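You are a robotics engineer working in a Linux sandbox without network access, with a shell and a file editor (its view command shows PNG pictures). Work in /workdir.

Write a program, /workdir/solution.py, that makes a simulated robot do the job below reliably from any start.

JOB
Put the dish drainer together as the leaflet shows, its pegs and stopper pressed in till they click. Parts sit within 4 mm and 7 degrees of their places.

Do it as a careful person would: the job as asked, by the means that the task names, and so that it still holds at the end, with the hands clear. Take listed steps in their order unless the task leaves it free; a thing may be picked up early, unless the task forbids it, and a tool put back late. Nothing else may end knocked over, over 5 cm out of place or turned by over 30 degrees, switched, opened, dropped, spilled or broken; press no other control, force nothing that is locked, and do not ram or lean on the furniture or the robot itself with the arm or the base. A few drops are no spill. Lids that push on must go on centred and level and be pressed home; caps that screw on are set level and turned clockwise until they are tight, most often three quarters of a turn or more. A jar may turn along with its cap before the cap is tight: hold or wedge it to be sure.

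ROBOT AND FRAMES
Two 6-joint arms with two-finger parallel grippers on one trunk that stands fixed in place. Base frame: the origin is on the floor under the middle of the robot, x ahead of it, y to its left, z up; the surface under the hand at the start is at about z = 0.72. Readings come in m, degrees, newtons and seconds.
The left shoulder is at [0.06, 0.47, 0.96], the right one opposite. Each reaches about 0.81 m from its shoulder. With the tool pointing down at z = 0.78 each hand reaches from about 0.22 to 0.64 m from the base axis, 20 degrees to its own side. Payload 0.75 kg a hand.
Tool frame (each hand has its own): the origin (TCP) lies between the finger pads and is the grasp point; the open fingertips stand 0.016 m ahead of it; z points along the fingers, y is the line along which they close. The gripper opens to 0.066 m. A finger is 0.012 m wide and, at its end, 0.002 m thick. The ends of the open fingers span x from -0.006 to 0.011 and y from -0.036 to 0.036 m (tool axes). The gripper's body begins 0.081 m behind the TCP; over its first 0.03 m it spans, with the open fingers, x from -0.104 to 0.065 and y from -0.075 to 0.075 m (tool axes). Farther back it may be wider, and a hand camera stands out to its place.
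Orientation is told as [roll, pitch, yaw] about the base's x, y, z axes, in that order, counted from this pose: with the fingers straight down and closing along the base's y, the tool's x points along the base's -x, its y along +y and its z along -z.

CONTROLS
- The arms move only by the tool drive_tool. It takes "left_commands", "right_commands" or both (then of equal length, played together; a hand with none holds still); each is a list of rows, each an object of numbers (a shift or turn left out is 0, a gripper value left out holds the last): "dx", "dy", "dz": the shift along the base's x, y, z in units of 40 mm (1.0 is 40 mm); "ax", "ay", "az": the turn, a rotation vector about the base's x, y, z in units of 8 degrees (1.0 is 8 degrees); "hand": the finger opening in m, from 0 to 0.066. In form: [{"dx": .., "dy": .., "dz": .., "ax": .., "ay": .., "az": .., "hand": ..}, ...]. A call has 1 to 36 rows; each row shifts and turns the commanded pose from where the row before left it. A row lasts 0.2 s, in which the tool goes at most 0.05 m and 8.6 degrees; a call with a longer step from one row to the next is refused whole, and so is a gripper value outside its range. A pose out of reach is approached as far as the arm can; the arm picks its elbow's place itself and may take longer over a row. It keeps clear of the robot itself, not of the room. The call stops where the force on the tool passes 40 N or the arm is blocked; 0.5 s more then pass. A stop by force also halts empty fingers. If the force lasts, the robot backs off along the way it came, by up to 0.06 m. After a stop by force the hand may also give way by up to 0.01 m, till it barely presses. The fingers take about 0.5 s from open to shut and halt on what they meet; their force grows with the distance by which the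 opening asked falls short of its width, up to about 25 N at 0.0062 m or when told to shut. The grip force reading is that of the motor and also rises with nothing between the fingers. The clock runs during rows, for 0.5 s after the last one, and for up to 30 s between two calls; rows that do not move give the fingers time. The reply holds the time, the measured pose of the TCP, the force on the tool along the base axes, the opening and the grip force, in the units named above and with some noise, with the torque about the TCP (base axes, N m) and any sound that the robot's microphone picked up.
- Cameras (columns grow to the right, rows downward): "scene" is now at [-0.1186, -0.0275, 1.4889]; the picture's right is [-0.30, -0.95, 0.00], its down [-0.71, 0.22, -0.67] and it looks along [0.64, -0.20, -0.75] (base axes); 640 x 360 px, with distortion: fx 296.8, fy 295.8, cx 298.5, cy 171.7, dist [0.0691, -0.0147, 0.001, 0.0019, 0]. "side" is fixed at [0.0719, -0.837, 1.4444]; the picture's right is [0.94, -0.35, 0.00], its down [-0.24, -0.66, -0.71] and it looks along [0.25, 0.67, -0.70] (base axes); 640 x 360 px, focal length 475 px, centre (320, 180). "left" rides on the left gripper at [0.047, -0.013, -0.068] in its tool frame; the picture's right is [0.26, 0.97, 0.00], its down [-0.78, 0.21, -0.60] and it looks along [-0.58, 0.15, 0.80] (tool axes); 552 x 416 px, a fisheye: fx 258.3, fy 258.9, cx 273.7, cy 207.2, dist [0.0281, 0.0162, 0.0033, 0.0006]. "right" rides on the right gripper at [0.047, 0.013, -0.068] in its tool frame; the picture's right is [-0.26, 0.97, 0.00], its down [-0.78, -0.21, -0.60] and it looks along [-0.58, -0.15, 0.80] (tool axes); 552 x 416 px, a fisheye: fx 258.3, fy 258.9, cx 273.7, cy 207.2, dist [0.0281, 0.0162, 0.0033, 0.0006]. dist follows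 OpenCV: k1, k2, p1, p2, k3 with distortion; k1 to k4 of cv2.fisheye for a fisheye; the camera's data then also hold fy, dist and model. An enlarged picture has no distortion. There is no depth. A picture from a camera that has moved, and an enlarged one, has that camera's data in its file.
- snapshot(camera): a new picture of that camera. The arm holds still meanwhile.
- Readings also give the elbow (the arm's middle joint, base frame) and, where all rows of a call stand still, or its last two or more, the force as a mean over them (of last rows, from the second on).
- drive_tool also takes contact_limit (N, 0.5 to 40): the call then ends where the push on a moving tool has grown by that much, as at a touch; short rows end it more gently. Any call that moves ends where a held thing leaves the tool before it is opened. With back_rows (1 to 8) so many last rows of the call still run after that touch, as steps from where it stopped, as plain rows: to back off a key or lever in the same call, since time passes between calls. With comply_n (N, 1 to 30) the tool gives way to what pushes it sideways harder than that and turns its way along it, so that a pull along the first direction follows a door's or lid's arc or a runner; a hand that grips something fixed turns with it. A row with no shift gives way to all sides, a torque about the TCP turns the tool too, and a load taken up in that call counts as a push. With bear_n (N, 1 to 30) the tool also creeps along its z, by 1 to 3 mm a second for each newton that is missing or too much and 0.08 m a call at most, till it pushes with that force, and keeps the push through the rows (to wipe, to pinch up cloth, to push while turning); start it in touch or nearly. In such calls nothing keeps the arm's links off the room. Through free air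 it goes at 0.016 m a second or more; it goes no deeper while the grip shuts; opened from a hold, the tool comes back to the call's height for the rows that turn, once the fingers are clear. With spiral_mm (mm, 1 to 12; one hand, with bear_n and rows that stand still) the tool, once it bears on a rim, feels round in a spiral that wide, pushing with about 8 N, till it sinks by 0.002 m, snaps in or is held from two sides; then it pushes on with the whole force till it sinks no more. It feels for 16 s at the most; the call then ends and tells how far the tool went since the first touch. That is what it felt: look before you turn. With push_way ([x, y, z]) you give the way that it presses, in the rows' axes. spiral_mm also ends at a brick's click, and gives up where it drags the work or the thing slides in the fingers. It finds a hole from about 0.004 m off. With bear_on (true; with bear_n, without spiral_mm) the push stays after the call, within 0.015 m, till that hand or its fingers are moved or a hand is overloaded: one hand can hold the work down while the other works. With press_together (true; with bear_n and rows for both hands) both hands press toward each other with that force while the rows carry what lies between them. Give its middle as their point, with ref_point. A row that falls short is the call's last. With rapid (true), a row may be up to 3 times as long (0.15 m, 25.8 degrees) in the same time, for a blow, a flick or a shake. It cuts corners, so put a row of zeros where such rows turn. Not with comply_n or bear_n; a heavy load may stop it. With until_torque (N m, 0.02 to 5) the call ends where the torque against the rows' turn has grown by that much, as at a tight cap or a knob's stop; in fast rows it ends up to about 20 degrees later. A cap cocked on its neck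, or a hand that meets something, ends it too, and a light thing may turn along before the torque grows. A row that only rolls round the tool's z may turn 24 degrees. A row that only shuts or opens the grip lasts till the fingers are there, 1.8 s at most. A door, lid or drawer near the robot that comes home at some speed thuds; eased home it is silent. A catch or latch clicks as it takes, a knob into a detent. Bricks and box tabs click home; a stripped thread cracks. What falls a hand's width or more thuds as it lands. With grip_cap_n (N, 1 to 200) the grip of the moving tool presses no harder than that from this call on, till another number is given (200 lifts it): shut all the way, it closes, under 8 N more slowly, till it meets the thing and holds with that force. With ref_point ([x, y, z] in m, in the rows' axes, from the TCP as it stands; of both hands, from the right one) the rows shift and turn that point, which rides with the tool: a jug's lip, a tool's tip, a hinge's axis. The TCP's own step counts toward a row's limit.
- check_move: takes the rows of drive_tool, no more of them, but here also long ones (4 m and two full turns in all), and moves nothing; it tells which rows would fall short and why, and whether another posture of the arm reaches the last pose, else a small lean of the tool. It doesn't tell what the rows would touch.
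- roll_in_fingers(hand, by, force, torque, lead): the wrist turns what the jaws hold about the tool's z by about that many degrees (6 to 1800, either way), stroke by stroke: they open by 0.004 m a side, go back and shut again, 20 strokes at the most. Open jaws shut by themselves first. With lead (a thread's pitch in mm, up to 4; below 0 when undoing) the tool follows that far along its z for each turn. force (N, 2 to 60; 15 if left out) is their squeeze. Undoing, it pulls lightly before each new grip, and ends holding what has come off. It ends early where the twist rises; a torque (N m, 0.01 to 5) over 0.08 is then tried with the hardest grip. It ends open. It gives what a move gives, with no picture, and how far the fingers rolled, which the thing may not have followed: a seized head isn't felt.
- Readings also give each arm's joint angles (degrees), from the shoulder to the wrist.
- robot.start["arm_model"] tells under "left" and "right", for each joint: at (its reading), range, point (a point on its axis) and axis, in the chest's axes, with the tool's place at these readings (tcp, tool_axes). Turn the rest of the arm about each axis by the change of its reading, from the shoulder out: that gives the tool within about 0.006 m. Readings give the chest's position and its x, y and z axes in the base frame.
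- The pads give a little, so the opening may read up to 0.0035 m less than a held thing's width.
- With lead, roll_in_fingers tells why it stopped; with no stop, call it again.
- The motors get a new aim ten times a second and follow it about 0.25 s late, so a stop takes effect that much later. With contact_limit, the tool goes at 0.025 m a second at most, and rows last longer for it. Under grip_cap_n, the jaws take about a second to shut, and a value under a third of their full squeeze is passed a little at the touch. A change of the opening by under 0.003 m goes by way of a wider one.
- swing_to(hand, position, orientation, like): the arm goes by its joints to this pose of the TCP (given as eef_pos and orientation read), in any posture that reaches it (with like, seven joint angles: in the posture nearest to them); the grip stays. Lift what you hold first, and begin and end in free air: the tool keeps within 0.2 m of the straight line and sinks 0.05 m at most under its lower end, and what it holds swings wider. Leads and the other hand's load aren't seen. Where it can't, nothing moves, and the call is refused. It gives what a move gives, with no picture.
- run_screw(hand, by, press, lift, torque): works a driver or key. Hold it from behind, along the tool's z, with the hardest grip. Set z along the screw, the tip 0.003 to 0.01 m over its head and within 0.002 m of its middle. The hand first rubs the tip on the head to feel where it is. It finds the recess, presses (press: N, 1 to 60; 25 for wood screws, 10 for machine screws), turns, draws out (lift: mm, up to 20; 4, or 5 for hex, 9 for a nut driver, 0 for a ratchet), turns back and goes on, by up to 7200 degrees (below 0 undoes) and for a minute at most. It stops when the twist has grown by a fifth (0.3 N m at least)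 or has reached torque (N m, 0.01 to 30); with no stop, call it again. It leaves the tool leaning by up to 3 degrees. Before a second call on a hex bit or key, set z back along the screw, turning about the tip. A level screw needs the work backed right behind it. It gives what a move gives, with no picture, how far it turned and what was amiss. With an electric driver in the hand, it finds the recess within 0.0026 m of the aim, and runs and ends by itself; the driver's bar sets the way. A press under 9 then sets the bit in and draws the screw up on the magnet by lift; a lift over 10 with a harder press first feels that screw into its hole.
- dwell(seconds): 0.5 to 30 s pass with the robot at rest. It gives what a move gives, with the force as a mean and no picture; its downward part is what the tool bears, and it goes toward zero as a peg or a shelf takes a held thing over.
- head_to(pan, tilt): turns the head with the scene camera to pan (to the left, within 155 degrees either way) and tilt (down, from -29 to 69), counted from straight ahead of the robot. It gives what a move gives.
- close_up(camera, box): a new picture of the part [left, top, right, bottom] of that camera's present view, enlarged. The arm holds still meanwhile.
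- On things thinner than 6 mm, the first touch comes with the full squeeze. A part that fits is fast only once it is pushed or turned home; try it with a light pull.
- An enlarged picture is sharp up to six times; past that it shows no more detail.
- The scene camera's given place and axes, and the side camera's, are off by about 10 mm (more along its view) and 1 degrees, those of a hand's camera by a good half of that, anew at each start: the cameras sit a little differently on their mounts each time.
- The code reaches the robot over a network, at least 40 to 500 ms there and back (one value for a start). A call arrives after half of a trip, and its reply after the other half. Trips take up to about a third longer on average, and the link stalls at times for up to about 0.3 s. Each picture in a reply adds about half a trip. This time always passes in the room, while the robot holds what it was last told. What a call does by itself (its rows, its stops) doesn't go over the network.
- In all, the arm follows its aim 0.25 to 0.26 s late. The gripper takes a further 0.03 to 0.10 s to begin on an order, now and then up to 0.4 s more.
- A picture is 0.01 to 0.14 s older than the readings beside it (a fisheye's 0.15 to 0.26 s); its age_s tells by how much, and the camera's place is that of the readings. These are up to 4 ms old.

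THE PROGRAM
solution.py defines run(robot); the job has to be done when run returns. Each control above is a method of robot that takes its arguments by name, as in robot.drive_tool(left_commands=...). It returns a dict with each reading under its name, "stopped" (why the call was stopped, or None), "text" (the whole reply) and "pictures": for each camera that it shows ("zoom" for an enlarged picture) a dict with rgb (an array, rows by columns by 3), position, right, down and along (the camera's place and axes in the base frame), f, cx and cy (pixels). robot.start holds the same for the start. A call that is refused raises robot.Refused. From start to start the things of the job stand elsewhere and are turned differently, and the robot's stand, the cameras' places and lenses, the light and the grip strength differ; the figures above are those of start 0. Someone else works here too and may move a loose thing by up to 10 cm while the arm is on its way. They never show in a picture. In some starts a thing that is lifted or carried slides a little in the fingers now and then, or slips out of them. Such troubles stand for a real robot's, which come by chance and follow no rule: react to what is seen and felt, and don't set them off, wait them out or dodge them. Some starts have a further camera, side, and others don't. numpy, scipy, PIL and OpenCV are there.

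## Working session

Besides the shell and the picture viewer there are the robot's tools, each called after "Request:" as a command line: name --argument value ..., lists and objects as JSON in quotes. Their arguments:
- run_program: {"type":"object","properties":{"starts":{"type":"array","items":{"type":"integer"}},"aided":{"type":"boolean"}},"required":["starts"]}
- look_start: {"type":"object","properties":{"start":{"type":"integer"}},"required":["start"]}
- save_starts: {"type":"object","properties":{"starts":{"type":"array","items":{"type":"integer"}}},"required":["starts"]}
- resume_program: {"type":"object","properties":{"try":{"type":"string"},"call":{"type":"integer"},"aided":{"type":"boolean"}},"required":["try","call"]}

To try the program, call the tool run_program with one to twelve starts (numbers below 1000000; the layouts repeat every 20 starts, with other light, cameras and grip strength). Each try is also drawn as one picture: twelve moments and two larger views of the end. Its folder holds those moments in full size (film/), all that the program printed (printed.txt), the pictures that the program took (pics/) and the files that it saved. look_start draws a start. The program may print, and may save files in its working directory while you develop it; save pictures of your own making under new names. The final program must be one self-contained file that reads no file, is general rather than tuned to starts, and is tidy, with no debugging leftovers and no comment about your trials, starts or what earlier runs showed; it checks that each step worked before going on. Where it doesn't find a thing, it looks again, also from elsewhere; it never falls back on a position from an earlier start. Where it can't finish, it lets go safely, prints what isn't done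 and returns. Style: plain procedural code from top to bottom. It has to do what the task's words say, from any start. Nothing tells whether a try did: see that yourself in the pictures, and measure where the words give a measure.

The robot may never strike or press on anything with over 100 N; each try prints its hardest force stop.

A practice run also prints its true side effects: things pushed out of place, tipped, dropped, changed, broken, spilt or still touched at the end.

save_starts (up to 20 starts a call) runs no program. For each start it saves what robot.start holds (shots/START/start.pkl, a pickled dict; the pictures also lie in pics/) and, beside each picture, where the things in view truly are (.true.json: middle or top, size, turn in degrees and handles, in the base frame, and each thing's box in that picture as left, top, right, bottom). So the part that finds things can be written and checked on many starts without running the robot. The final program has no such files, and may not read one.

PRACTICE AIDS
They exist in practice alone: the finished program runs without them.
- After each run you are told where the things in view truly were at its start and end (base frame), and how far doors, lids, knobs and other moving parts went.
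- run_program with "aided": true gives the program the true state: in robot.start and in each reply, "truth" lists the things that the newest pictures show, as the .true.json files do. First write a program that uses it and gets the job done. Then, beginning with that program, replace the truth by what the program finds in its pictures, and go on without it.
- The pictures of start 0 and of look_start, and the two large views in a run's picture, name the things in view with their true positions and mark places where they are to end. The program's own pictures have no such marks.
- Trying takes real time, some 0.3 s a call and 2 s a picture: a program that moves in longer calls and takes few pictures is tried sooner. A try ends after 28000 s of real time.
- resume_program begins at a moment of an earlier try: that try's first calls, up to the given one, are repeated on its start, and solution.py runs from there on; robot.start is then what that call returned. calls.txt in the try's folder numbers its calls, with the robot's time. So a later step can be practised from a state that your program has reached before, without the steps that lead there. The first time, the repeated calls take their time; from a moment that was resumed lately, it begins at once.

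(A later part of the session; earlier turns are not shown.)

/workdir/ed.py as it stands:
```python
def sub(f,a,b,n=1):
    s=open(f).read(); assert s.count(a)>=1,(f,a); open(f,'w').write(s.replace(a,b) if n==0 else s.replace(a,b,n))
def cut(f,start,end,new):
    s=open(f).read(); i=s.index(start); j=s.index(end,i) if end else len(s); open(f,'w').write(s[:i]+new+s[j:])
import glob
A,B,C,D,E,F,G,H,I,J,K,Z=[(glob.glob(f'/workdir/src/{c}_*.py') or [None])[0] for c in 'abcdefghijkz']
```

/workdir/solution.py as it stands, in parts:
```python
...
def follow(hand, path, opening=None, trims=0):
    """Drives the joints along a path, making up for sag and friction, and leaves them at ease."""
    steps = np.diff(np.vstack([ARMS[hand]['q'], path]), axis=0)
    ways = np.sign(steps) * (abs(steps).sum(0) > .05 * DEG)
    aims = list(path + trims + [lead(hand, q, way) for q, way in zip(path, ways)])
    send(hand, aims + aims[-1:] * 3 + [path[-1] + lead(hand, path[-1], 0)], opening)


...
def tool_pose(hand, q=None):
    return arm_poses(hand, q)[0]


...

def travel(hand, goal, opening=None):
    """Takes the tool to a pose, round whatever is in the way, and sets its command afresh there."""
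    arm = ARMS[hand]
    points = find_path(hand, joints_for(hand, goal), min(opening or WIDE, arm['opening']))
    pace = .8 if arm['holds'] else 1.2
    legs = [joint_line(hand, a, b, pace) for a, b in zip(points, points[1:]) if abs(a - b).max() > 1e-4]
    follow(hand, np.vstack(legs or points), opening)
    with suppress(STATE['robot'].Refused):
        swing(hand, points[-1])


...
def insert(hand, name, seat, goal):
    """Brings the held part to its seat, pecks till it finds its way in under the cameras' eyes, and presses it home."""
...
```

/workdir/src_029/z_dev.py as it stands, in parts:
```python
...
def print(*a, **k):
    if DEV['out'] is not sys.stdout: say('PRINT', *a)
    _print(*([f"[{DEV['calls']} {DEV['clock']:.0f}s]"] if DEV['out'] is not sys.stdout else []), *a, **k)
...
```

```bash
cd /workdir && cmp solution.py final_029.py; for r in 023 024 025 026 027 029; do cat runs/${r}_start*/printed.txt 2>/dev/null | grep Trouble | sed -E 's/^\[[^]]*\] //; s/ [0-9]+ / /g; s/row [0-9]+//; s/left|right/H/g' | cut -c1-110 | sort | uniq -c | sort -rn | sed "s/^/$r /"; done; grep -l "no hand can take" runs/*/printed.txt
```

```text
023       7 Trouble: the H arm was stopped: stopped in row (H hand): the force on the tool passed its limit at N (the read
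023       4 Trouble: the H hand has missed the peg 1
023       4 Trouble: no rail gets to its seat
023       4 Trouble: no hand can take a stopper
023       3 Trouble: the rail does not find its way in
023       3 Trouble: the H hand does not get to the rail 2
023       3 Trouble: the H arm cannot reach there
023       3 Trouble: no hand can take a cup
023       2 Trouble: the divider does not find its way in
023       2 Trouble: no hand can take a rail
023       1 Trouble: there is no room to take the rail this way
023       1 Trouble: the hoop does not sit well
023       1 Trouble: the cup is not where it was
023       1 Trouble: the H hand does not get to the stopper 1
024       9 Trouble: test drop
024       6 Trouble: no hand can take the next part
024       4 Trouble: the stopper is not where it was
024       4 Trouble: the H hand cannot bring the divider to its seat
024       3 Trouble: the divider is not where it was
024       2 Trouble: the rail does not find its way in
024       2 Trouble: the H hand does not get to the cup 1
024       1 Trouble: the stopper does not find its way in
024       1 Trouble: the rail is not where it was
024       1 Trouble: the rail has been moved
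024       1 Trouble: the divider does not sit well
024       1 Trouble: the cup is not where it was
024       1 Trouble: the H hand has missed the rail 1
024       1 Trouble: the H hand has missed the divider 1
024       1 Trouble: the H arm was stopped: stopped in row (H hand): the held thing H the tool; the commanded pose is now 
024       1 Trouble: no rail gets to its seat
025       4 Trouble: the divider does not find its way in
025       3 Trouble: the H arm cannot reach there
025       2 Trouble: the stopper is not where it was
025       2 Trouble: the cup does not find its way in
025       1 Trouble: the stopper has slipped in the H hand
025       1 Trouble: the hoop is not where it was
025       1 Trouble: the hoop has been moved
025       1 Trouble: the divider is not where it was
025       1 Trouble: the H hand has missed the hoop 2
025       1 Trouble: the H arm was stopped: stopped in row (H hand): the held thing H the tool; the commanded pose is now 
025       1 Trouble: no hand can take the next part
026       2 Trouble: the stopper has slipped in the H hand
026       2 Trouble: the H hand's camera does not make out its fingers and the tray
026       2 Trouble: the H arm cannot reach there
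026       1 Trouble: the hoop does not sit well
026       1 Trouble: the cup is not where it was
027       2 Trouble: the peg does not find its way in
027       1 Trouble: the divider does not find its way in
027       1 Trouble: the H arm was stopped: stopped in row (H hand): the held thing H the tool; the commanded pose is now 
029       2 Trouble: the H arm was stopped: stopped in row (H hand): the held thing H the tool; the commanded pose is now 
029       1 Trouble: the rail has slipped in the H hand
029       1 Trouble: the rail has been moved
029       1 Trouble: the divider does not find its way in
029       1 Trouble: the H arm was stopped: stopped in row (H hand): the force on the tool passed its limit at N (the read
029       1 Trouble: no hand can take the next part
runs/017_start200/printed.txt
runs/018_start221/printed.txt
runs/018_start222/printed.txt
runs/018_start229/printed.txt
runs/018_start239/printed.txt
runs/023_start242/printed.txt
runs/023_start252/printed.txt
runs/023_start259/printed.txt
runs/024_start11/printed.txt
runs/024_start13/printed.txt
runs/024_start222/printed.txt
runs/024_start6/printed.txt
runs/025_start312/printed.txt
runs/029_start612/printed.txt
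```

```bash
cd /workdir && d=runs/029_start612; awk '{t=$2-p; if (t>22) print $0, " gap", t; p=$2}' $d/calls.txt; python - <<'E'
import itertools
L=[l.split() for l in open('/workdir/runs/029_start612/calls.txt')]
s=''.join({'drive_tool':'d','swing_to':'S','close_up':'c','snapshot':'p','head_to':'h'}[l[3]] for l in L)
for i in range(450,len(s),100): print(i+1,L[i][1],s[i:i+100])
E
```

```text
16 41.5 s drive_tool  gap 33.2
451 799.7 dScccdcccddddddddddcddSccdpdpddpdSpcdScpdcdpdpdddpdSdScccdcccdddddddddddcdSdSccccccccccccdSccdcdpddp
551 1001.5 dSdScccdcccdddcccdddcccdddcccdddcccdddddddddddcdddddSdSccccccccccccdSccdcdcddpdSdScccdcccdddddcccddc
651 1193.6 ccdSccdcdcddcdScccdcccdddcccdddcccdddcccdddcccddddSdSdScccdcccdddcccdddddddddcccddcccdSdScccccccc
```

```bash
cd /workdir && python - <<'E'
import glob
from PIL import Image,ImageDraw
for s in ('029_start612','027_start504'):
    L=[l.split() for l in open(f'runs/{s}/calls.txt')]
    calls=[l for l in L if l[3] in('close_up','snapshot')]
    fs=[f for f in sorted(glob.glob(f'runs/{s}/pics/*.png')) if '/000_' not in f]
    print(s,len(calls),len(fs))
    fs=fs[-62:-8:1]
    c=Image.new('RGB',(1600,1260))
    sel=fs[-48:] if s.endswith('612') else fs[-48:]
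    for k,f in enumerate(sel[:42]):
        im=Image.open(f);im.thumbnail((266,180));ImageDraw.Draw(im).text((2,2),f.split('/')[-1][:-4],fill='yellow');c.paste(im,(k%6*266,k//6*180))
    c.save(f'pics/{s[-3:]}.png')
E
```

```text
029_start612 361 361
027_start504 318 318
```

View /workdir/pics/612.png

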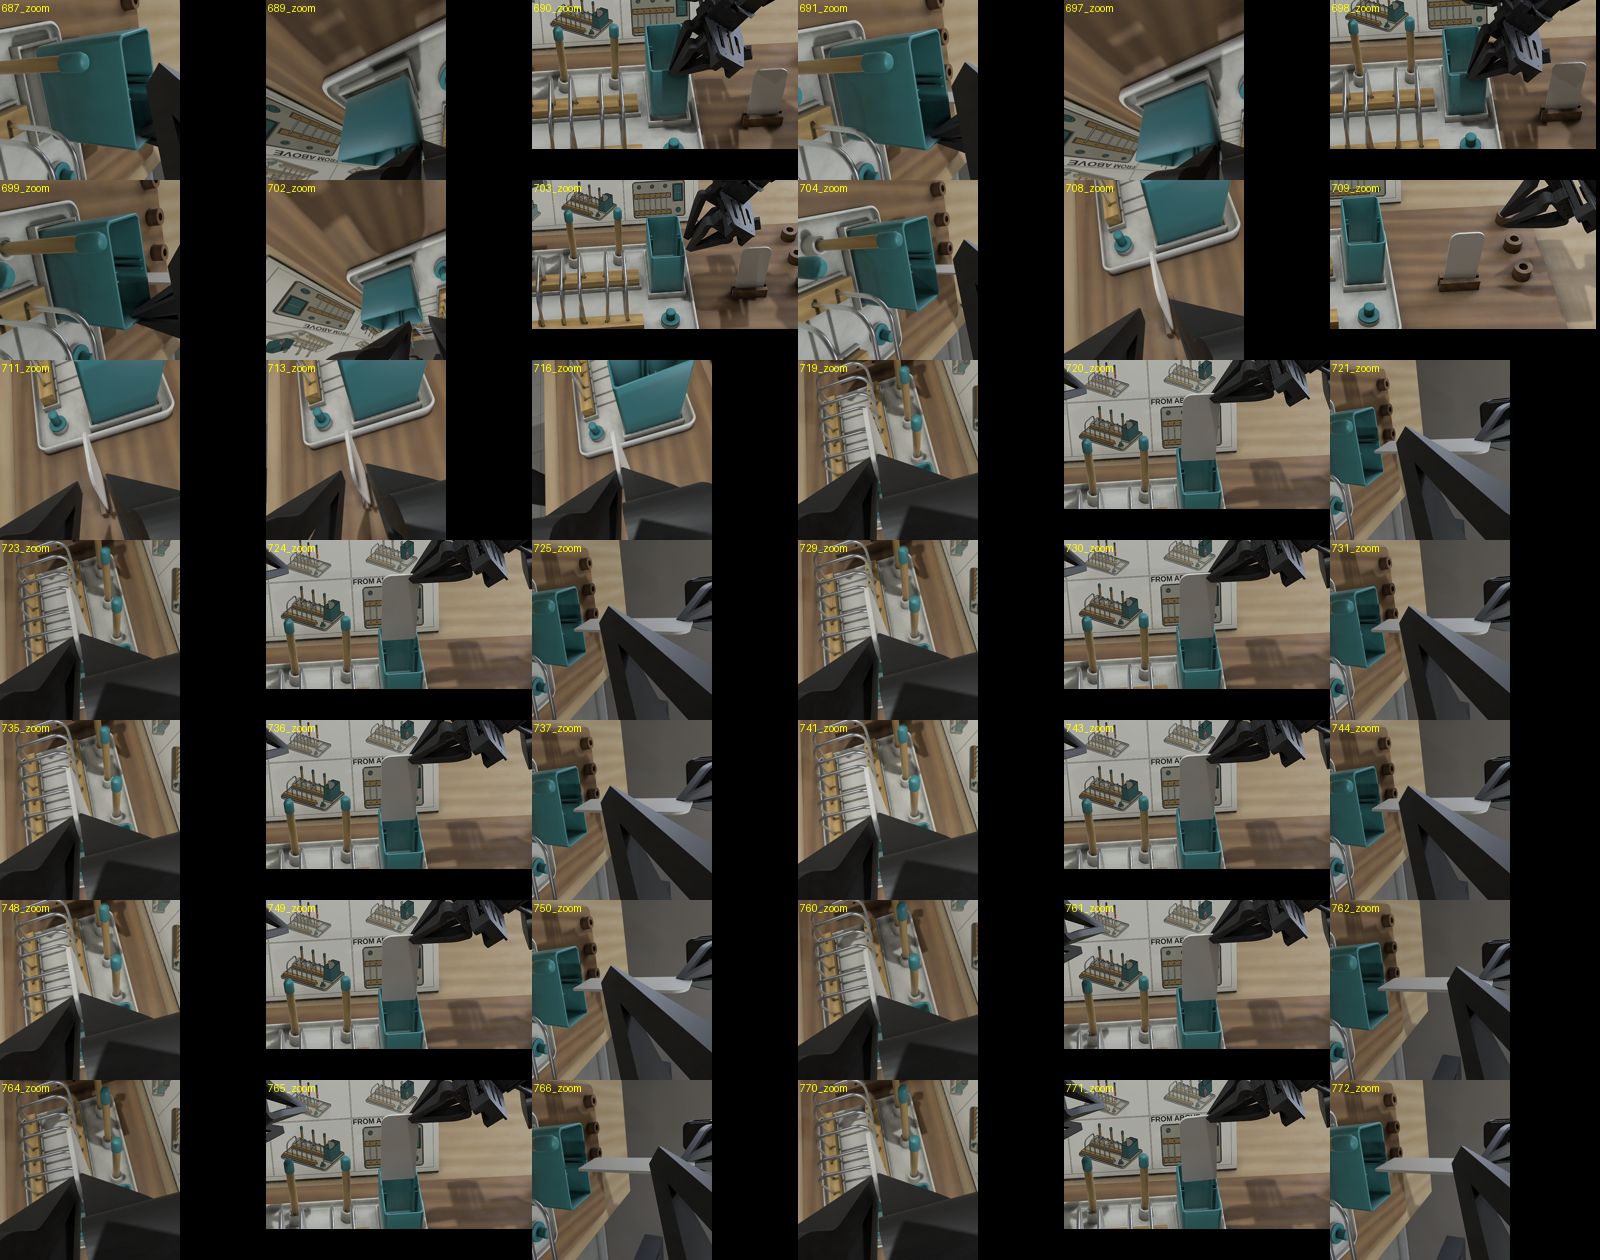

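```bash
cd /workdir && grep -ho "passed its limit at [0-9]* N" runs/0{1[0-9],2[0-9]}_start*/printed.txt | awk '{print $5}' | sort -n | uniq -c | tr '\n' ';'; echo; grep -c "passed its limit" runs/0{1[0-9],2[0-9]}_start*/printed.txt | grep -v ":0"; grep -h -B4 "passed its limit" runs/023_start*/out.txt | grep -v "PRINT" | cut -c1-170 | head -30
```

```text
      3 40;      2 41;      1 42;      1 48;      1 51;
runs/023_start241/printed.txt:4
runs/023_start256/printed.txt:3
runs/029_start616/printed.txt:1
[38 89s] L19 r:stopper1=81/92 odd 1.3 r1.1mm/0.17  0.1s
[39 93s] peck [-0.93 -0.05 -7.64]
[40 93s] L20 r:stopper1=33/83 odd 1.0 r0.5mm/0.11 stopper 1:AMISS 0.2s
[40 93s] L21 r:stopper1=73/94 odd 4.0 r0.2mm/0.04  0.1s
[41 97s] drive_tool HEARD None STOPPED stopped in row 13 (right hand): the force on the tool passed its limit at 48 N (the readings are from after the stop); the commande
--
[65 134s] L30 r:stopper1=106/106 s:stopper1=78/130 odd 3.0 r12.1mm/0.33  0.4s
[67 137s] L31 r:stopper1=91/93 odd 1.0 r0.4mm/0.19  0.1s
[68 140s] peck [-4.22  1.39 -6.75]
[69 140s] L32 r:stopper1=47/94 odd 0.9 r0.7mm/0.16  0.2s
[70 143s] drive_tool HEARD None STOPPED stopped in row 12 (right hand): the force on the tool passed its limit at 40 N (the readings are from after the stop); the command
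--
[78 152s] L37 s:stopper1=98/125 odd 2.4   0.1s
[78 152s] PICK right stopper 1 cost 0.2 [ 0.  0. 19.] z [-0.05  0.05 -1.  ] at [-161.89 -595.64  -11.71] axis [ 0.05 -0.05  1.  ]
[81 158s] L38 r:stopper1=81/98 s:stopper1=99/125 odd 2.0 r4.4mm/0.47  0.1s
[83 161s] L39 r:stopper1=79/95 odd 0.8 r0.3mm/0.17  0.1s
[84 164s] drive_tool HEARD None STOPPED stopped in row 10 (right hand): the force on the tool passed its limit at 42 N (the readings are from after the stop); the command
--
[92 174s] L44 s:stopper1=98/125 odd 0.7   0.1s
[92 174s] PICK right stopper 1 cost 0.2 [ 0.  0. 19.] z [-0.05  0.05 -1.  ] at [-161.02 -594.26  -11.55] axis [ 0.05 -0.05  1.  ]
[95 179s] L45 r:stopper1=93/99 s:stopper1=89/126 odd 1.3 r2.0mm/0.21  0.2s
[97 182s] L46 r:stopper1=78/92 odd 0.8 r0.5mm/0.08  0.1s
[98 185s] drive_tool HEARD None STOPPED stopped in row 11 (right hand): the force on the tool passed its limit at 40 N (the readings are from after the stop); the command
--
[59 133s] peck [-2.09  0.9  -4.98]
[60 133s] L40 r:stopper1=50/77 odd 0.5 r0.8mm/0.17  0.2s
[61 137s] peck [-1.62  1.03 -7.08]
[62 137s] L41 r:stopper1=49/74 odd 1.7 r0.8mm/0.15  0.1s
[63 140s] drive_tool HEARD None STOPPED stopped in row 12 (right hand): the force on the tool passed its limit at 41 N (the readings are from after the stop); the command
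--
```

```bash
cd /workdir && python - <<'E'
from ed import *
sub(H,'''def travel(hand, goal, opening=None):''','''def eased(hand, path):
    """The path at half the pace where the tool is low among the parts, since one may have been moved into its way."""
    low = np.flatnonzero([tool_pose(hand, q)[2, 3] < .15 for q in path[1:]])
    return np.insert(path, low + 1, (path[low] + path[low + 1]) / 2, 0)


def travel(hand, goal, opening=None):''')
sub(H,'''    follow(hand, np.vstack(legs or points), opening)
''','''    path = np.vstack(legs or points)
    follow(hand, path if arm['holds'] else eased(hand, path), opening)
''')
E
cat src/*.py > solution.py; (timeout 500 python dry.py 16 > o1.txt 2>&1 &) ; timeout 500 python dry.py 1 > o2.txt 2>&1; sleep 25; cat o1.txt o2.txt; cat src/[a-k]_*.py > solution.py; awk 'length > 120 {print FILENAME": "FNR": "length}' solution.py; python -c "import solution"; diff solution.py final_029.py
```

```text
16 True 225 calls 248 pics 801 s; cpu 32 {'HANDOVER': 1} 
1 True 224 calls 248 pics 791 s; cpu 29 {'HANDOVER': 1} 
1605,1610d1604
< def eased(hand, path):
<     """The path at half the pace where the tool is low among the parts, since one may have been moved into its way."""
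<     low = np.flatnonzero([tool_pose(hand, q)[2, 3] < .15 for q in path[1:]])
<     return np.insert(path, low + 1, (path[low] + path[low + 1]) / 2, 0)
< 
< 
1617,1618c1611
<     path = np.vstack(legs or points)
<     follow(hand, path if arm['holds'] else eased(hand, path), opening)
---
>     follow(hand, np.vstack(legs or points), opening)
```

Request:
run_program --starts '[701,704,706,711,713,714,715,717,712,716,702,700]' --aided false

```text
start 701: the program ran to its end; ended at 1018 s after 590 calls; force stops 0; side effects: none; picture: runs/031_start701/film.png
truly, at the start (base frame, m): bamboo rail middle [0.32, 0.155, 0.742], turned -87.0 degrees; bamboo rail middle [0.32, -0.115, 0.742], turned -92.0 degrees; plate hoop middle [0.402, 0.3, 0.779], turned -90.0 degrees; plate hoop middle [0.44, 0.3, 0.779], turned -90.0 degrees; plate hoop middle [0.478, 0.3, 0.779], turned -90.0 degrees; plate hoop middle [0.516, 0.3, 0.779], turned -90.0 degrees; plate hoop middle [0.554, 0.3, 0.779], turned -90.0 degrees; plate hoop middle [0.592, 0.3, 0.779], turned -90.0 degrees; cutlery cup middle [0.518, -0.239, 0.777], turned -61.0 degrees; cup divider middle [0.435, -0.225, 0.786], turned -90.0 degrees; glass peg middle [0.57, -0.325, 0.792], turned -90.0 degrees; glass peg middle [0.51, -0.325, 0.792], turned -90.0 degrees; glass peg middle [0.45, -0.325, 0.792], turned -90.0 degrees; drain stopper middle [0.285, -0.345, 0.744], turned 24.0 degrees; oak work board middle [0.445, 0.02, 0.735], turned -90.0 degrees; drainer base middle [0.485, 0.02, 0.742], turned -90.0 degrees
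truly, at the end (base frame, m): bamboo rail middle [0.407, 0.06, 0.747], turned -90.0 degrees; bamboo rail middle [0.507, 0.06, 0.747], turned -90.0 degrees; plate hoop middle [0.458, 0.007, 0.784], turned 0.0 degrees; plate hoop middle [0.458, 0.04, 0.784], turned 0.0 degrees; plate hoop middle [0.457, -0.025, 0.784], turned 0.0 degrees; plate hoop middle [0.457, 0.077, 0.784], turned 0.0 degrees; plate hoop middle [0.457, 0.111, 0.784], turned 0.0 degrees; plate hoop middle [0.456, 0.144, 0.784], turned 0.0 degrees; cutlery cup middle [0.522, -0.096, 0.782], turned -90.0 degrees; cup divider middle [0.522, -0.096, 0.795], turned -90.0 degrees; glass peg middle [0.563, 0.06, 0.797], turned -86.0 degrees; glass peg middle [0.563, 0.14, 0.798], turned -26.0 degrees; glass peg middle [0.563, -0.02, 0.797], turned -103.0 degrees; drain stopper middle [0.416, -0.096, 0.751], turned 69.0 degrees
The dish drainer is put together.

start 704: the program ran to its end; ended at 1443 s after 677 calls; force stops 0; side effects: none; picture: runs/031_start704/film.png
truly, at the start (base frame, m): bamboo rail middle [0.373, 0.347, 0.742], turned 92.0 degrees; bamboo rail middle [0.37, -0.065, 0.742], turned -92.0 degrees; plate hoop middle [0.452, 0.35, 0.779], turned -90.0 degrees; plate hoop middle [0.49, 0.35, 0.779], turned -90.0 degrees; plate hoop middle [0.528, 0.35, 0.779], turned -90.0 degrees; plate hoop middle [0.566, 0.35, 0.779], turned -90.0 degrees; plate hoop middle [0.604, 0.35, 0.779], turned -90.0 degrees; plate hoop middle [0.642, 0.35, 0.779], turned -90.0 degrees; cutlery cup middle [0.413, -0.359, 0.773], turned 61.0 degrees; cup divider middle [0.485, -0.175, 0.786], turned -90.0 degrees; glass peg middle [0.62, -0.275, 0.792], turned -90.0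 degrees; glass peg middle [0.56, -0.275, 0.792], turned -90.0 degrees; glass peg middle [0.5, -0.275, 0.792], turned -90.0 degrees; drain stopper middle [0.308, -0.213, 0.734], turned -162.0 degrees; oak work board middle [0.495, 0.07, 0.735], turned -90.0 degrees; drainer base middle [0.535, 0.07, 0.742], turned -90.0 degrees
truly, at the end (base frame, m): bamboo rail middle [0.457, 0.11, 0.747], turned 90.0 degrees; bamboo rail middle [0.557, 0.111, 0.747], turned -90.0 degrees; plate hoop middle [0.507, 0.127, 0.784], turned 1.0 degrees; plate hoop middle [0.507, 0.028, 0.784], turned 0.0 degrees; plate hoop middle [0.507, 0.062, 0.784], turned 0.0 degrees; plate hoop middle [0.508, 0.161, 0.784], turned 0.0 degrees; plate hoop middle [0.507, 0.093, 0.784], turned 1.0 degrees; plate hoop middle [0.508, 0.197, 0.784], turned -180.0 degrees; cutlery cup middle [0.572, -0.046, 0.782], turned -90.0 degrees; cup divider middle [0.572, -0.045, 0.795], turned -90.0 degrees; glass peg middle [0.613, 0.03, 0.797], turned -140.0 degrees; glass peg middle [0.613, 0.11, 0.797], turned 3.0 degrees; glass peg middle [0.613, 0.191, 0.797], turned 31.0 degrees; drain stopper middle [0.465, -0.046, 0.751], turned -87.0 degrees
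Trouble: the peg 2 does not find its way in
Trouble: the peg 2 does not find its way in
The dish drainer is put together.

start 706: the program ran to its end; ended at 1403 s after 696 calls; force stops 0; side effects: none; picture: runs/031_start706/film.png
truly, at the start (base frame, m): bamboo rail middle [0.307, 0.07, 0.732], turned -87.0 degrees; bamboo rail middle [0.376, -0.078, 0.742], turned 98.0 degrees; plate hoop middle [0.452, 0.3, 0.779], turned -90.0 degrees; plate hoop middle [0.49, 0.3, 0.779], turned -90.0 degrees; plate hoop middle [0.528, 0.3, 0.779], turned -90.0 degrees; plate hoop middle [0.566, 0.3, 0.779], turned -90.0 degrees; plate hoop middle [0.604, 0.3, 0.779], turned -90.0 degrees; plate hoop middle [0.642, 0.3, 0.779], turned -90.0 degrees; cutlery cup middle [0.642, -0.248, 0.777], turned -108.0 degrees; cup divider middle [0.485, -0.225, 0.786], turned -90.0 degrees; glass peg middle [0.62, -0.325, 0.792], turned -90.0 degrees; glass peg middle [0.56, -0.325, 0.792], turned -90.0 degrees; glass peg middle [0.5, -0.325, 0.792], turned -90.0 degrees; drain stopper middle [0.313, -0.236, 0.734], turned 2.0 degrees; oak work board middle [0.495, 0.02, 0.735], turned -90.0 degrees; drainer base middle [0.535, 0.02, 0.742], turned -90.0 degrees
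truly, at the end (base frame, m): bamboo rail middle [0.557, 0.06, 0.747], turned -90.0 degrees; bamboo rail middle [0.457, 0.06, 0.747], turned 90.0 degrees; plate hoop middle [0.507, 0.043, 0.784], turned 0.0 degrees; plate hoop middle [0.508, 0.009, 0.784], turned 0.0 degrees; plate hoop middle [0.507, -0.028, 0.784], turned 0.0 degrees; plate hoop middle [0.507, 0.077, 0.784], turned 0.0 degrees; plate hoop middle [0.507, 0.113, 0.784], turned 0.0 degrees; plate hoop middle [0.508, 0.143, 0.784], turned -180.0 degrees; cutlery cup middle [0.572, -0.096, 0.782], turned -90.0 degrees; cup divider middle [0.573, -0.097, 0.795], turned -90.0 degrees; glass peg middle [0.613, -0.02, 0.797], turned -89.0 degrees; glass peg middle [0.614, 0.14, 0.797], turned 16.0 degrees; glass peg middle [0.613, 0.061, 0.797], turned -124.0 degrees; drain stopper middle [0.466, -0.096, 0.751], turned 63.0 degrees
Trouble: the left arm was stopped: stopped in row 12 (left hand): the held thing left the tool; the commanded pose is now the measured one
Trouble: the right arm was stopped: stopped in row 9 (right hand): the held thing left the tool; the commanded pose is now the measured one
The dish drainer is put together.

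start 711: the program ran to its end; ended at 1003 s after 566 calls; force stops 0; side effects: none; picture: runs/031_start711/film.png
truly, at the start (base frame, m): bamboo rail middle [0.305, 0.229, 0.742], turned -98.0 degrees; bamboo rail middle [0.287, -0.214, 0.742], turned 107.0 degrees; plate hoop middle [0.402, 0.3, 0.779], turned -90.0 degrees; plate hoop middle [0.44, 0.3, 0.779], turned -90.0 degrees; plate hoop middle [0.478, 0.3, 0.779], turned -90.0 degrees; plate hoop middle [0.516, 0.3, 0.779], turned -90.0 degrees; plate hoop middle [0.554, 0.3, 0.779], turned -90.0 degrees; plate hoop middle [0.592, 0.3, 0.779], turned -90.0 degrees; cutlery cup middle [0.574, -0.227, 0.777], turned -5.0 degrees; cup divider middle [0.435, -0.225, 0.786], turned -90.0 degrees; glass peg middle [0.57, -0.325, 0.792], turned -90.0 degrees; glass peg middle [0.51, -0.325, 0.792], turned -90.0 degrees; glass peg middle [0.45, -0.325, 0.792], turned -90.0 degrees; drain stopper middle [0.296, -0.032, 0.744], turned -175.0 degrees; oak work board middle [0.445, 0.02, 0.735], turned -90.0 degrees; drainer base middle [0.485, 0.02, 0.742], turned -90.0 degrees
truly, at the end (base frame, m): bamboo rail middle [0.407, 0.06, 0.747], turned -90.0 degrees; bamboo rail middle [0.507, 0.06, 0.747], turned 90.0 degrees; plate hoop middle [0.458, 0.043, 0.784], turned 0.0 degrees; plate hoop middle [0.457, 0.007, 0.784], turned 0.0 degrees; plate hoop middle [0.458, 0.077, 0.784], turned 0.0 degrees; plate hoop middle [0.457, -0.025, 0.784], turned 0.0 degrees; plate hoop middle [0.458, 0.109, 0.784], turned 0.0 degrees; plate hoop middle [0.457, 0.145, 0.784], turned 0.0 degrees; cutlery cup middle [0.522, -0.096, 0.782], turned -90.0 degrees; cup divider middle [0.522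, -0.096, 0.795], turned -90.0 degrees; glass peg middle [0.563, 0.06, 0.797], turned -86.0 degrees; glass peg middle [0.563, 0.14, 0.797], turned -61.0 degrees; glass peg middle [0.563, -0.021, 0.797], turned -103.0 degrees; drain stopper middle [0.415, -0.096, 0.751], turned 171.0 degrees
The dish drainer is put together.

start 713: the program ran to its end; ended at 1092 s after 565 calls; force stops 0; side effects: none; picture: runs/031_start713/film.png
truly, at the start (base frame, m): bamboo rail middle [0.284, 0.185, 0.742], turned 72.0 degrees; bamboo rail middle [0.282, -0.123, 0.742], turned 85.0 degrees; plate hoop middle [0.402, 0.3, 0.779], turned -90.0 degrees; plate hoop middle [0.44, 0.3, 0.779], turned -90.0 degrees; plate hoop middle [0.478, 0.3, 0.779], turned -90.0 degrees; plate hoop middle [0.516, 0.3, 0.779], turned -90.0 degrees; plate hoop middle [0.554, 0.3, 0.779], turned -90.0 degrees; plate hoop middle [0.592, 0.3, 0.779], turned -90.0 degrees; cutlery cup middle [0.647, -0.282, 0.767], turned 2.0 degrees; cup divider middle [0.435, -0.225, 0.786], turned -90.0 degrees; glass peg middle [0.57, -0.325, 0.792], turned -90.0 degrees; glass peg middle [0.51, -0.325, 0.792], turned -90.0 degrees; glass peg middle [0.45, -0.325, 0.792], turned -90.0 degrees; drain stopper middle [0.293, -0.338, 0.744], turned -73.0 degrees; oak work board middle [0.445, 0.02, 0.735], turned -90.0 degrees; drainer base middle [0.485, 0.02, 0.742], turned -90.0 degrees
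truly, at the end (base frame, m): bamboo rail middle [0.407, 0.06, 0.747], turned 90.0 degrees; bamboo rail middle [0.507, 0.06, 0.747], turned 90.0 degrees; plate hoop middle [0.457, 0.007, 0.784], turned 0.0 degrees; plate hoop middle [0.456, 0.043, 0.784], turned 0.0 degrees; plate hoop middle [0.457, -0.027, 0.784], turned 0.0 degrees; plate hoop middle [0.456, 0.075, 0.784], turned 0.0 degrees; plate hoop middle [0.457, 0.109, 0.784], turned 0.0 degrees; plate hoop middle [0.456, 0.144, 0.784], turned 0.0 degrees; cutlery cup middle [0.522, -0.096, 0.782], turned -90.0 degrees; cup divider middle [0.522, -0.095, 0.795], turned -90.0 degrees; glass peg middle [0.563, 0.06, 0.797], turned 29.0 degrees; glass peg middle [0.564, 0.14, 0.798], turned -44.0 degrees; glass peg middle [0.563, -0.02, 0.798], turned -103.0 degrees; drain stopper middle [0.415, -0.096, 0.751], turned -43.0 degrees
The dish drainer is put together.

start 714: the program ran to its end; ended at 1334 s after 604 calls; force stops 0; side effects: none; picture: runs/031_start714/film.png
truly, at the start (base frame, m): bamboo rail middle [0.42, 0.105, 0.742], turned -87.0 degrees; bamboo rail middle [0.361, -0.274, 0.732], turned -93.0 degrees; plate hoop middle [0.502, 0.25, 0.779], turned -90.0 degrees; plate hoop middle [0.54, 0.25, 0.779], turned -90.0 degrees; plate hoop middle [0.578, 0.25, 0.779], turned -90.0 degrees; plate hoop middle [0.616, 0.25, 0.779], turned -90.0 degrees; plate hoop middle [0.654, 0.25, 0.779], turned -90.0 degrees; plate hoop middle [0.692, 0.25, 0.779], turned -90.0 degrees; cutlery cup middle [0.574, -0.473, 0.767], turned -125.0 degrees; cup divider middle [0.535, -0.275, 0.786], turned -90.0 degrees; glass peg middle [0.67, -0.375, 0.792], turned -90.0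 degrees; glass peg middle [0.61, -0.375, 0.792], turned -90.0 degrees; glass peg middle [0.55, -0.375, 0.792], turned -90.0 degrees; drain stopper middle [0.495, -0.369, 0.744], turned -105.0 degrees; oak work board middle [0.545, -0.03, 0.735], turned -90.0 degrees; drainer base middle [0.585, -0.03, 0.742], turned -90.0 degrees
truly, at the end (base frame, m): bamboo rail middle [0.469, 0.027, 0.747], turned -90.0 degrees; bamboo rail middle [0.569, 0.027, 0.747], turned 90.0 degrees; plate hoop middle [0.519, -0.058, 0.784], turned 180.0 degrees; plate hoop middle [0.518, -0.026, 0.784], turned 180.0 degrees; plate hoop middle [0.519, 0.007, 0.784], turned 180.0 degrees; plate hoop middle [0.518, 0.044, 0.784], turned -180.0 degrees; plate hoop middle [0.519, 0.077, 0.784], turned 180.0 degrees; plate hoop middle [0.52, 0.112, 0.784], turned 179.0 degrees; cutlery cup middle [0.583, -0.129, 0.782], turned -90.0 degrees; cup divider middle [0.583, -0.128, 0.795], turned 90.0 degrees; glass peg middle [0.624, -0.053, 0.797], turned -106.0 degrees; glass peg middle [0.624, 0.107, 0.798], turned -5.0 degrees; glass peg middle [0.625, 0.027, 0.797], turned -86.0 degrees; drain stopper middle [0.476, -0.129, 0.751], turned -75.0 degrees
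The dish drainer is put together.

start 715: the program ran to its end; ended at 1128 s after 592 calls; force stops 0; side effects: none; picture: runs/031_start715/film.png
truly, at the start (base frame, m): bamboo rail middle [0.319, 0.132, 0.742], turned 94.0 degrees; bamboo rail middle [0.326, -0.155, 0.742], turned -82.0 degrees; plate hoop middle [0.402, 0.3, 0.779], turned -90.0 degrees; plate hoop middle [0.44, 0.3, 0.779], turned -90.0 degrees; plate hoop middle [0.478, 0.3, 0.779], turned -90.0 degrees; plate hoop middle [0.516, 0.3, 0.779], turned -90.0 degrees; plate hoop middle [0.554, 0.3, 0.779], turned -90.0 degrees; plate hoop middle [0.592, 0.3, 0.779], turned -90.0 degrees; cutlery cup middle [0.559, -0.416, 0.773], turned 164.0 degrees; cup divider middle [0.435, -0.225, 0.786], turned -90.0 degrees; glass peg middle [0.57, -0.325, 0.792], turned -90.0 degrees; glass peg middle [0.51, -0.325, 0.792], turned -90.0 degrees; glass peg middle [0.45, -0.325, 0.792], turned -90.0 degrees; drain stopper middle [0.662, -0.314, 0.734], turned -2.0 degrees; oak work board middle [0.445, 0.02, 0.735], turned -90.0 degrees; drainer base middle [0.485, 0.02, 0.742], turned -90.0 degrees
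truly, at the end (base frame, m): bamboo rail middle [0.406, 0.06, 0.747], turned 90.0 degrees; bamboo rail middle [0.507, 0.061, 0.747], turned -90.0 degrees; plate hoop middle [0.457, 0.012, 0.784], turned 0.0 degrees; plate hoop middle [0.457, 0.046, 0.784], turned 0.0 degrees; plate hoop middle [0.457, -0.025, 0.784], turned 1.0 degrees; plate hoop middle [0.456, 0.076, 0.784], turned 0.0 degrees; plate hoop middle [0.457, 0.109, 0.784], turned 0.0 degrees; plate hoop middle [0.456, 0.144, 0.784], turned -180.0 degrees; cutlery cup middle [0.522, -0.096, 0.782], turned 90.0 degrees; cup divider middle [0.522, -0.095, 0.795], turned -90.0 degrees; glass peg middle [0.562, 0.141, 0.797], turned -4.0 degrees; glass peg middle [0.563, -0.02, 0.797], turned -101.0 degrees; glass peg middle [0.563, 0.061, 0.797], turned 46.0 degrees; drain stopper middle [0.415, -0.096, 0.751], turned 148.0 degrees
The dish drainer is put together.

start 717: the program ran to its end; ended at 1047 s after 567 calls; force stops 0; side effects: none; picture: runs/031_start717/film.png
truly, at the start (base frame, m): bamboo rail middle [0.32, 0.105, 0.742], turned -87.0 degrees; bamboo rail middle [0.37, -0.337, 0.742], turned 81.0 degrees; plate hoop middle [0.402, 0.25, 0.779], turned -90.0 degrees; plate hoop middle [0.44, 0.25, 0.779], turned -90.0 degrees; plate hoop middle [0.478, 0.25, 0.779], turned -90.0 degrees; plate hoop middle [0.516, 0.25, 0.779], turned -90.0 degrees; plate hoop middle [0.554, 0.25, 0.779], turned -90.0 degrees; plate hoop middle [0.592, 0.25, 0.779], turned -90.0 degrees; cutlery cup middle [0.541, -0.467, 0.773], turned 12.0 degrees; cup divider middle [0.435, -0.275, 0.786], turned -90.0 degrees; glass peg middle [0.57, -0.375, 0.792], turned -90.0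 degrees; glass peg middle [0.51, -0.375, 0.792], turned -90.0 degrees; glass peg middle [0.45, -0.375, 0.792], turned -90.0 degrees; drain stopper middle [0.306, -0.35, 0.744], turned -122.0 degrees; oak work board middle [0.445, -0.03, 0.735], turned -90.0 degrees; drainer base middle [0.485, -0.03, 0.742], turned -90.0 degrees
truly, at the end (base frame, m): bamboo rail middle [0.407, 0.01, 0.747], turned -90.0 degrees; bamboo rail middle [0.507, 0.009, 0.747], turned 90.0 degrees; plate hoop middle [0.457, -0.076, 0.784], turned 180.0 degrees; plate hoop middle [0.457, 0.025, 0.784], turned 0.0 degrees; plate hoop middle [0.457, -0.041, 0.784], turned 0.0 degrees; plate hoop middle [0.457, -0.008, 0.784], turned 0.0 degrees; plate hoop middle [0.457, 0.06, 0.784], turned 0.0 degrees; plate hoop middle [0.456, 0.094, 0.784], turned 0.0 degrees; cutlery cup middle [0.522, -0.146, 0.782], turned 90.0 degrees; cup divider middle [0.522, -0.146, 0.795], turned -90.0 degrees; glass peg middle [0.563, 0.01, 0.797], turned -89.0 degrees; glass peg middle [0.563, 0.09, 0.797], turned -122.0 degrees; glass peg middle [0.563, -0.07, 0.797], turned -28.0 degrees; drain stopper middle [0.415, -0.146, 0.751], turned -121.0 degrees
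The dish drainer is put together.

start 712: the program ran to its end; ended at 1552 s after 864 calls; force stops 0; side effects: none; picture: runs/031_start712/film.png
truly, at the start (base frame, m): bamboo rail middle [0.383, 0.138, 0.742], turned -99.0 degrees; bamboo rail middle [0.396, -0.268, 0.742], turned 78.0 degrees; plate hoop middle [0.502, 0.3, 0.779], turned -90.0 degrees; plate hoop middle [0.54, 0.3, 0.779], turned -90.0 degrees; plate hoop middle [0.578, 0.3, 0.779], turned -90.0 degrees; plate hoop middle [0.616, 0.3, 0.779], turned -90.0 degrees; plate hoop middle [0.654, 0.3, 0.779], turned -90.0 degrees; plate hoop middle [0.692, 0.3, 0.779], turned -90.0 degrees; cutlery cup middle [0.768, -0.284, 0.767], turned 43.0 degrees; cup divider middle [0.535, -0.225, 0.786], turned -90.0 degrees; glass peg middle [0.67, -0.325, 0.792], turned -90.0 degrees; glass peg middle [0.61, -0.325, 0.792], turned -90.0 degrees; glass peg middle [0.55, -0.325, 0.792], turned -90.0 degrees; drain stopper middle [0.695, -0.391, 0.736], turned 105.0 degrees; oak work board middle [0.545, 0.02, 0.735], turned -90.0 degrees; drainer base middle [0.585, 0.02, 0.742], turned -90.0 degrees
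truly, at the end (base frame, m): bamboo rail middle [0.468, 0.071, 0.747], turned -89.0 degrees; bamboo rail middle [0.568, 0.073, 0.747], turned 91.0 degrees; plate hoop middle [0.518, 0.021, 0.784], turned 1.0 degrees; plate hoop middle [0.519, -0.012, 0.784], turned 1.0 degrees; plate hoop middle [0.518, 0.087, 0.784], turned 1.0 degrees; plate hoop middle [0.519, 0.057, 0.784], turned -179.0 degrees; plate hoop middle [0.517, 0.123, 0.784], turned -179.0 degrees; plate hoop middle [0.517, 0.158, 0.784], turned -179.0 degrees; cutlery cup middle [0.586, -0.083, 0.782], turned 91.0 degrees; cup divider middle [0.586, -0.082, 0.795], turned -88.0 degrees; glass peg middle [0.626, -0.006, 0.797], turned -90.0 degrees; glass peg middle [0.623, 0.154, 0.797], turned 3.0 degrees; glass peg middle [0.624, 0.075, 0.797], turned 30.0 degrees; drain stopper middle [0.479, -0.084, 0.751], turned 177.0 degrees
Trouble: the right arm was stopped: stopped in row 10 (right hand): the held thing left the tool; the commanded pose is now the measured one
Trouble: no hand can take the next part
Trouble: no hand can take the next part
Trouble: the divider 1 does not find its way in
Trouble: the divider 1 does not find its way in
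Trouble: the divider 1 does not find its way in
The dish drainer is put together.

start 716: the program ran to its end; ended at 1309 s after 624 calls; force stops 0; side effects: none; picture: runs/031_start716/film.png
truly, at the start (base frame, m): bamboo rail middle [0.244, 0.279, 0.742], turned 91.0 degrees; bamboo rail middle [0.27, -0.065, 0.742], turned -92.0 degrees; plate hoop middle [0.352, 0.35, 0.779], turned -90.0 degrees; plate hoop middle [0.39, 0.35, 0.779], turned -90.0 degrees; plate hoop middle [0.428, 0.35, 0.779], turned -90.0 degrees; plate hoop middle [0.466, 0.35, 0.779], turned -90.0 degrees; plate hoop middle [0.504, 0.35, 0.779], turned -90.0 degrees; plate hoop middle [0.542, 0.35, 0.779], turned -90.0 degrees; cutlery cup middle [0.421, -0.368, 0.772], turned -65.0 degrees; cup divider middle [0.385, -0.175, 0.786], turned -90.0 degrees; glass peg middle [0.52, -0.275, 0.792], turned -90.0 degrees; glass peg middle [0.46, -0.275, 0.792], turned -90.0 degrees; glass peg middle [0.4, -0.275, 0.792], turned -90.0 degrees; drain stopper middle [0.29, -0.333, 0.737], turned 95.0 degrees; drainer base middle [0.435, 0.07, 0.742], turned -90.0 degrees; oak work board middle [0.395, 0.07, 0.735], turned -90.0 degrees
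truly, at the end (base frame, m): bamboo rail middle [0.457, 0.11, 0.747], turned 90.0 degrees; bamboo rail middle [0.357, 0.111, 0.747], turned -90.0 degrees; plate hoop middle [0.407, 0.026, 0.784], turned 0.0 degrees; plate hoop middle [0.407, 0.059, 0.784], turned -1.0 degrees; plate hoop middle [0.408, 0.127, 0.784], turned 0.0 degrees; plate hoop middle [0.407, 0.093, 0.784], turned 0.0 degrees; plate hoop middle [0.407, 0.198, 0.784], turned 0.0 degrees; plate hoop middle [0.407, 0.159, 0.784], turned 0.0 degrees; cutlery cup middle [0.472, -0.046, 0.782], turned -90.0 degrees; cup divider middle [0.472, -0.045, 0.795], turned -90.0 degrees; glass peg middle [0.513, 0.11, 0.797], turned -107.0 degrees; glass peg middle [0.513, 0.19, 0.797], turned -73.0 degrees; glass peg middle [0.513, 0.03, 0.797], turned -121.0 degrees; drain stopper middle [0.365, -0.046, 0.751], turned 177.0 degrees
Trouble: the stopper 1 is not where it was
Trouble: the rail 1 is not where it was
The dish drainer is put together.

start 702: the program ran to its end; ended at 1260 s after 655 calls; force stops 0; side effects: none; picture: runs/031_start702/film.png
truly, at the start (base frame, m): bamboo rail middle [0.37, 0.105, 0.742], turned -87.0 degrees; bamboo rail middle [0.37, -0.165, 0.742], turned -92.0 degrees; plate hoop middle [0.452, 0.25, 0.779], turned -90.0 degrees; plate hoop middle [0.49, 0.25, 0.779], turned -90.0 degrees; plate hoop middle [0.528, 0.25, 0.779], turned -90.0 degrees; plate hoop middle [0.566, 0.25, 0.779], turned -90.0 degrees; plate hoop middle [0.604, 0.25, 0.779], turned -90.0 degrees; plate hoop middle [0.642, 0.25, 0.779], turned -90.0 degrees; cutlery cup middle [0.418, -0.363, 0.777], turned -149.0 degrees; cup divider middle [0.485, -0.275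, 0.786], turned -90.0 degrees; glass peg middle [0.62, -0.375, 0.792], turned -90.0 degrees; glass peg middle [0.56, -0.375, 0.792], turned -90.0 degrees; glass peg middle [0.5, -0.375, 0.792], turned -90.0 degrees; drain stopper middle [0.675, -0.336, 0.736], turned -41.0 degrees; oak work board middle [0.495, -0.03, 0.735], turned -90.0 degrees; drainer base middle [0.535, -0.03, 0.742], turned -90.0 degrees
truly, at the end (base frame, m): bamboo rail middle [0.457, 0.01, 0.747], turned 90.0 degrees; bamboo rail middle [0.557, 0.01, 0.747], turned -90.0 degrees; plate hoop middle [0.508, -0.075, 0.784], turned -180.0 degrees; plate hoop middle [0.507, -0.005, 0.784], turned 0.0 degrees; plate hoop middle [0.507, -0.044, 0.784], turned 0.0 degrees; plate hoop middle [0.507, 0.026, 0.784], turned 0.0 degrees; plate hoop middle [0.507, 0.063, 0.784], turned -180.0 degrees; plate hoop middle [0.507, 0.094, 0.784], turned -180.0 degrees; cutlery cup middle [0.572, -0.146, 0.782], turned -90.0 degrees; cup divider middle [0.572, -0.147, 0.795], turned 91.0 degrees; glass peg middle [0.613, -0.07, 0.797], turned -82.0 degrees; glass peg middle [0.613, 0.091, 0.798], turned 16.0 degrees; glass peg middle [0.613, 0.01, 0.797], turned -104.0 degrees; drain stopper middle [0.465, -0.146, 0.751], turned -10.0 degrees
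The dish drainer is put together.

start 700: the program ran to its end; ended at 1027 s after 558 calls; force stops 0; side effects: none; picture: runs/031_start700/film.png
truly, at the start (base frame, m): bamboo rail middle [0.255, 0.155, 0.742], turned -96.0 degrees; bamboo rail middle [0.522, -0.369, 0.742], turned 3.0 degrees; plate hoop middle [0.352, 0.2, 0.779], turned -90.0 degrees; plate hoop middle [0.39, 0.2, 0.779], turned -90.0 degrees; plate hoop middle [0.428, 0.2, 0.779], turned -90.0 degrees; plate hoop middle [0.466, 0.2, 0.779], turned -90.0 degrees; plate hoop middle [0.504, 0.2, 0.779], turned -90.0 degrees; plate hoop middle [0.542, 0.2, 0.779], turned -90.0 degrees; cutlery cup middle [0.431, -0.511, 0.773], turned 48.0 degrees; cup divider middle [0.385, -0.325, 0.786], turned -90.0 degrees; glass peg middle [0.52, -0.425, 0.792], turned -90.0 degrees; glass peg middle [0.46, -0.425, 0.792], turned -90.0 degrees; glass peg middle [0.4, -0.425, 0.792], turned -90.0 degrees; drain stopper middle [0.32, -0.511, 0.734], turned -139.0 degrees; oak work board middle [0.395, -0.08, 0.735], turned -90.0 degrees; drainer base middle [0.435, -0.08, 0.742], turned -90.0 degrees
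truly, at the end (base frame, m): bamboo rail middle [0.457, -0.04, 0.747], turned 90.0 degrees; bamboo rail middle [0.357, -0.04, 0.747], turned -90.0 degrees; plate hoop middle [0.406, -0.125, 0.784], turned -180.0 degrees; plate hoop middle [0.407, -0.091, 0.784], turned -180.0 degrees; plate hoop middle [0.407, -0.023, 0.784], turned 0.0 degrees; plate hoop middle [0.407, -0.055, 0.784], turned 0.0 degrees; plate hoop middle [0.407, 0.01, 0.784], turned 1.0 degrees; plate hoop middle [0.406, 0.045, 0.784], turned 1.0 degrees; cutlery cup middle [0.472, -0.195, 0.782], turned 90.0 degrees; cup divider middle [0.472, -0.195, 0.795], turned -90.0 degrees; glass peg middle [0.513, -0.04, 0.797], turned -45.0 degrees; glass peg middle [0.513, 0.04, 0.797], turned -13.0 degrees; glass peg middle [0.513, -0.12, 0.797], turned -31.0 degrees; drain stopper middle [0.365, -0.196, 0.751], turned -109.0 degrees
The dish drainer is put together.
```

```bash
cd /workdir && cp solution.py final_031.py && cp -r src src_031 && cat src/*.py > solution.py && grep -n "cup" runs/026_start412/out.txt | grep -v " L[0-9]" | cut -c1-220 | head -20; cat sh.py ins.py | head -60
```

```text
458:[620 1203s] ===== ('cup', 0)
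460:[621 1203s] PICK right cup 1 [48.5  0.  85. ] z [ 0.61  0.29 -0.74] at [ 183.57 -303.93   -9.2 ] axis [-0.  0.  1.]
468:[632 1224s] ===== ('cup', 0)
469:[632 1224s] INSERT right cup 1 z [ 0.    0.63 -0.78] q [ 29.  52.  59.  39.  60. -83.]
484:[654 1260s] SEATED cup 1 [ 0.   0.3 -0.2  0.   0.5  0. ] tilt [-0.1 -0.5] tray [-38.4  12.1] 1.4
import sys,re
L=open(f'runs/{sys.argv[1]}/out.txt').read().split('\n')
idx=[i for i,l in enumerate(L) if 'INSERT' in l]
i=idx[int(sys.argv[2])]
for l in L[i:]:
    if not re.search(r'\] L\d+ ',l) or 'AMISS' in l: print(re.sub(r'^\[\d+ ','[',l)[:150])
    if 'SEATED' in l or 'Trouble' in l: break
import sys,glob,re
for f in sorted(glob.glob(f'runs/{sys.argv[1]}*/out.txt')):
    s=f.split('start')[1][:3]+': '
    for l in open(f):
        if 'INSERT' in l: w=l.split();s+=f' {w[3][0].upper()}{w[4][:2]}';
        elif ' PECK ' in l: s+='|'
        elif ' peck ' in l and 'tilt' in l: s+='.'
        elif 'SEATED' in l: s+='+'
        elif 'Trouble' in l and 'not a number' not in l: s+='!'
        elif 'HANDOVER' in l: s+=' HO'
        elif 'PUTDOWN' in l: s+=' PD'
    print(re.sub(r'\.+',lambda m:str(len(m[0])),s))
```

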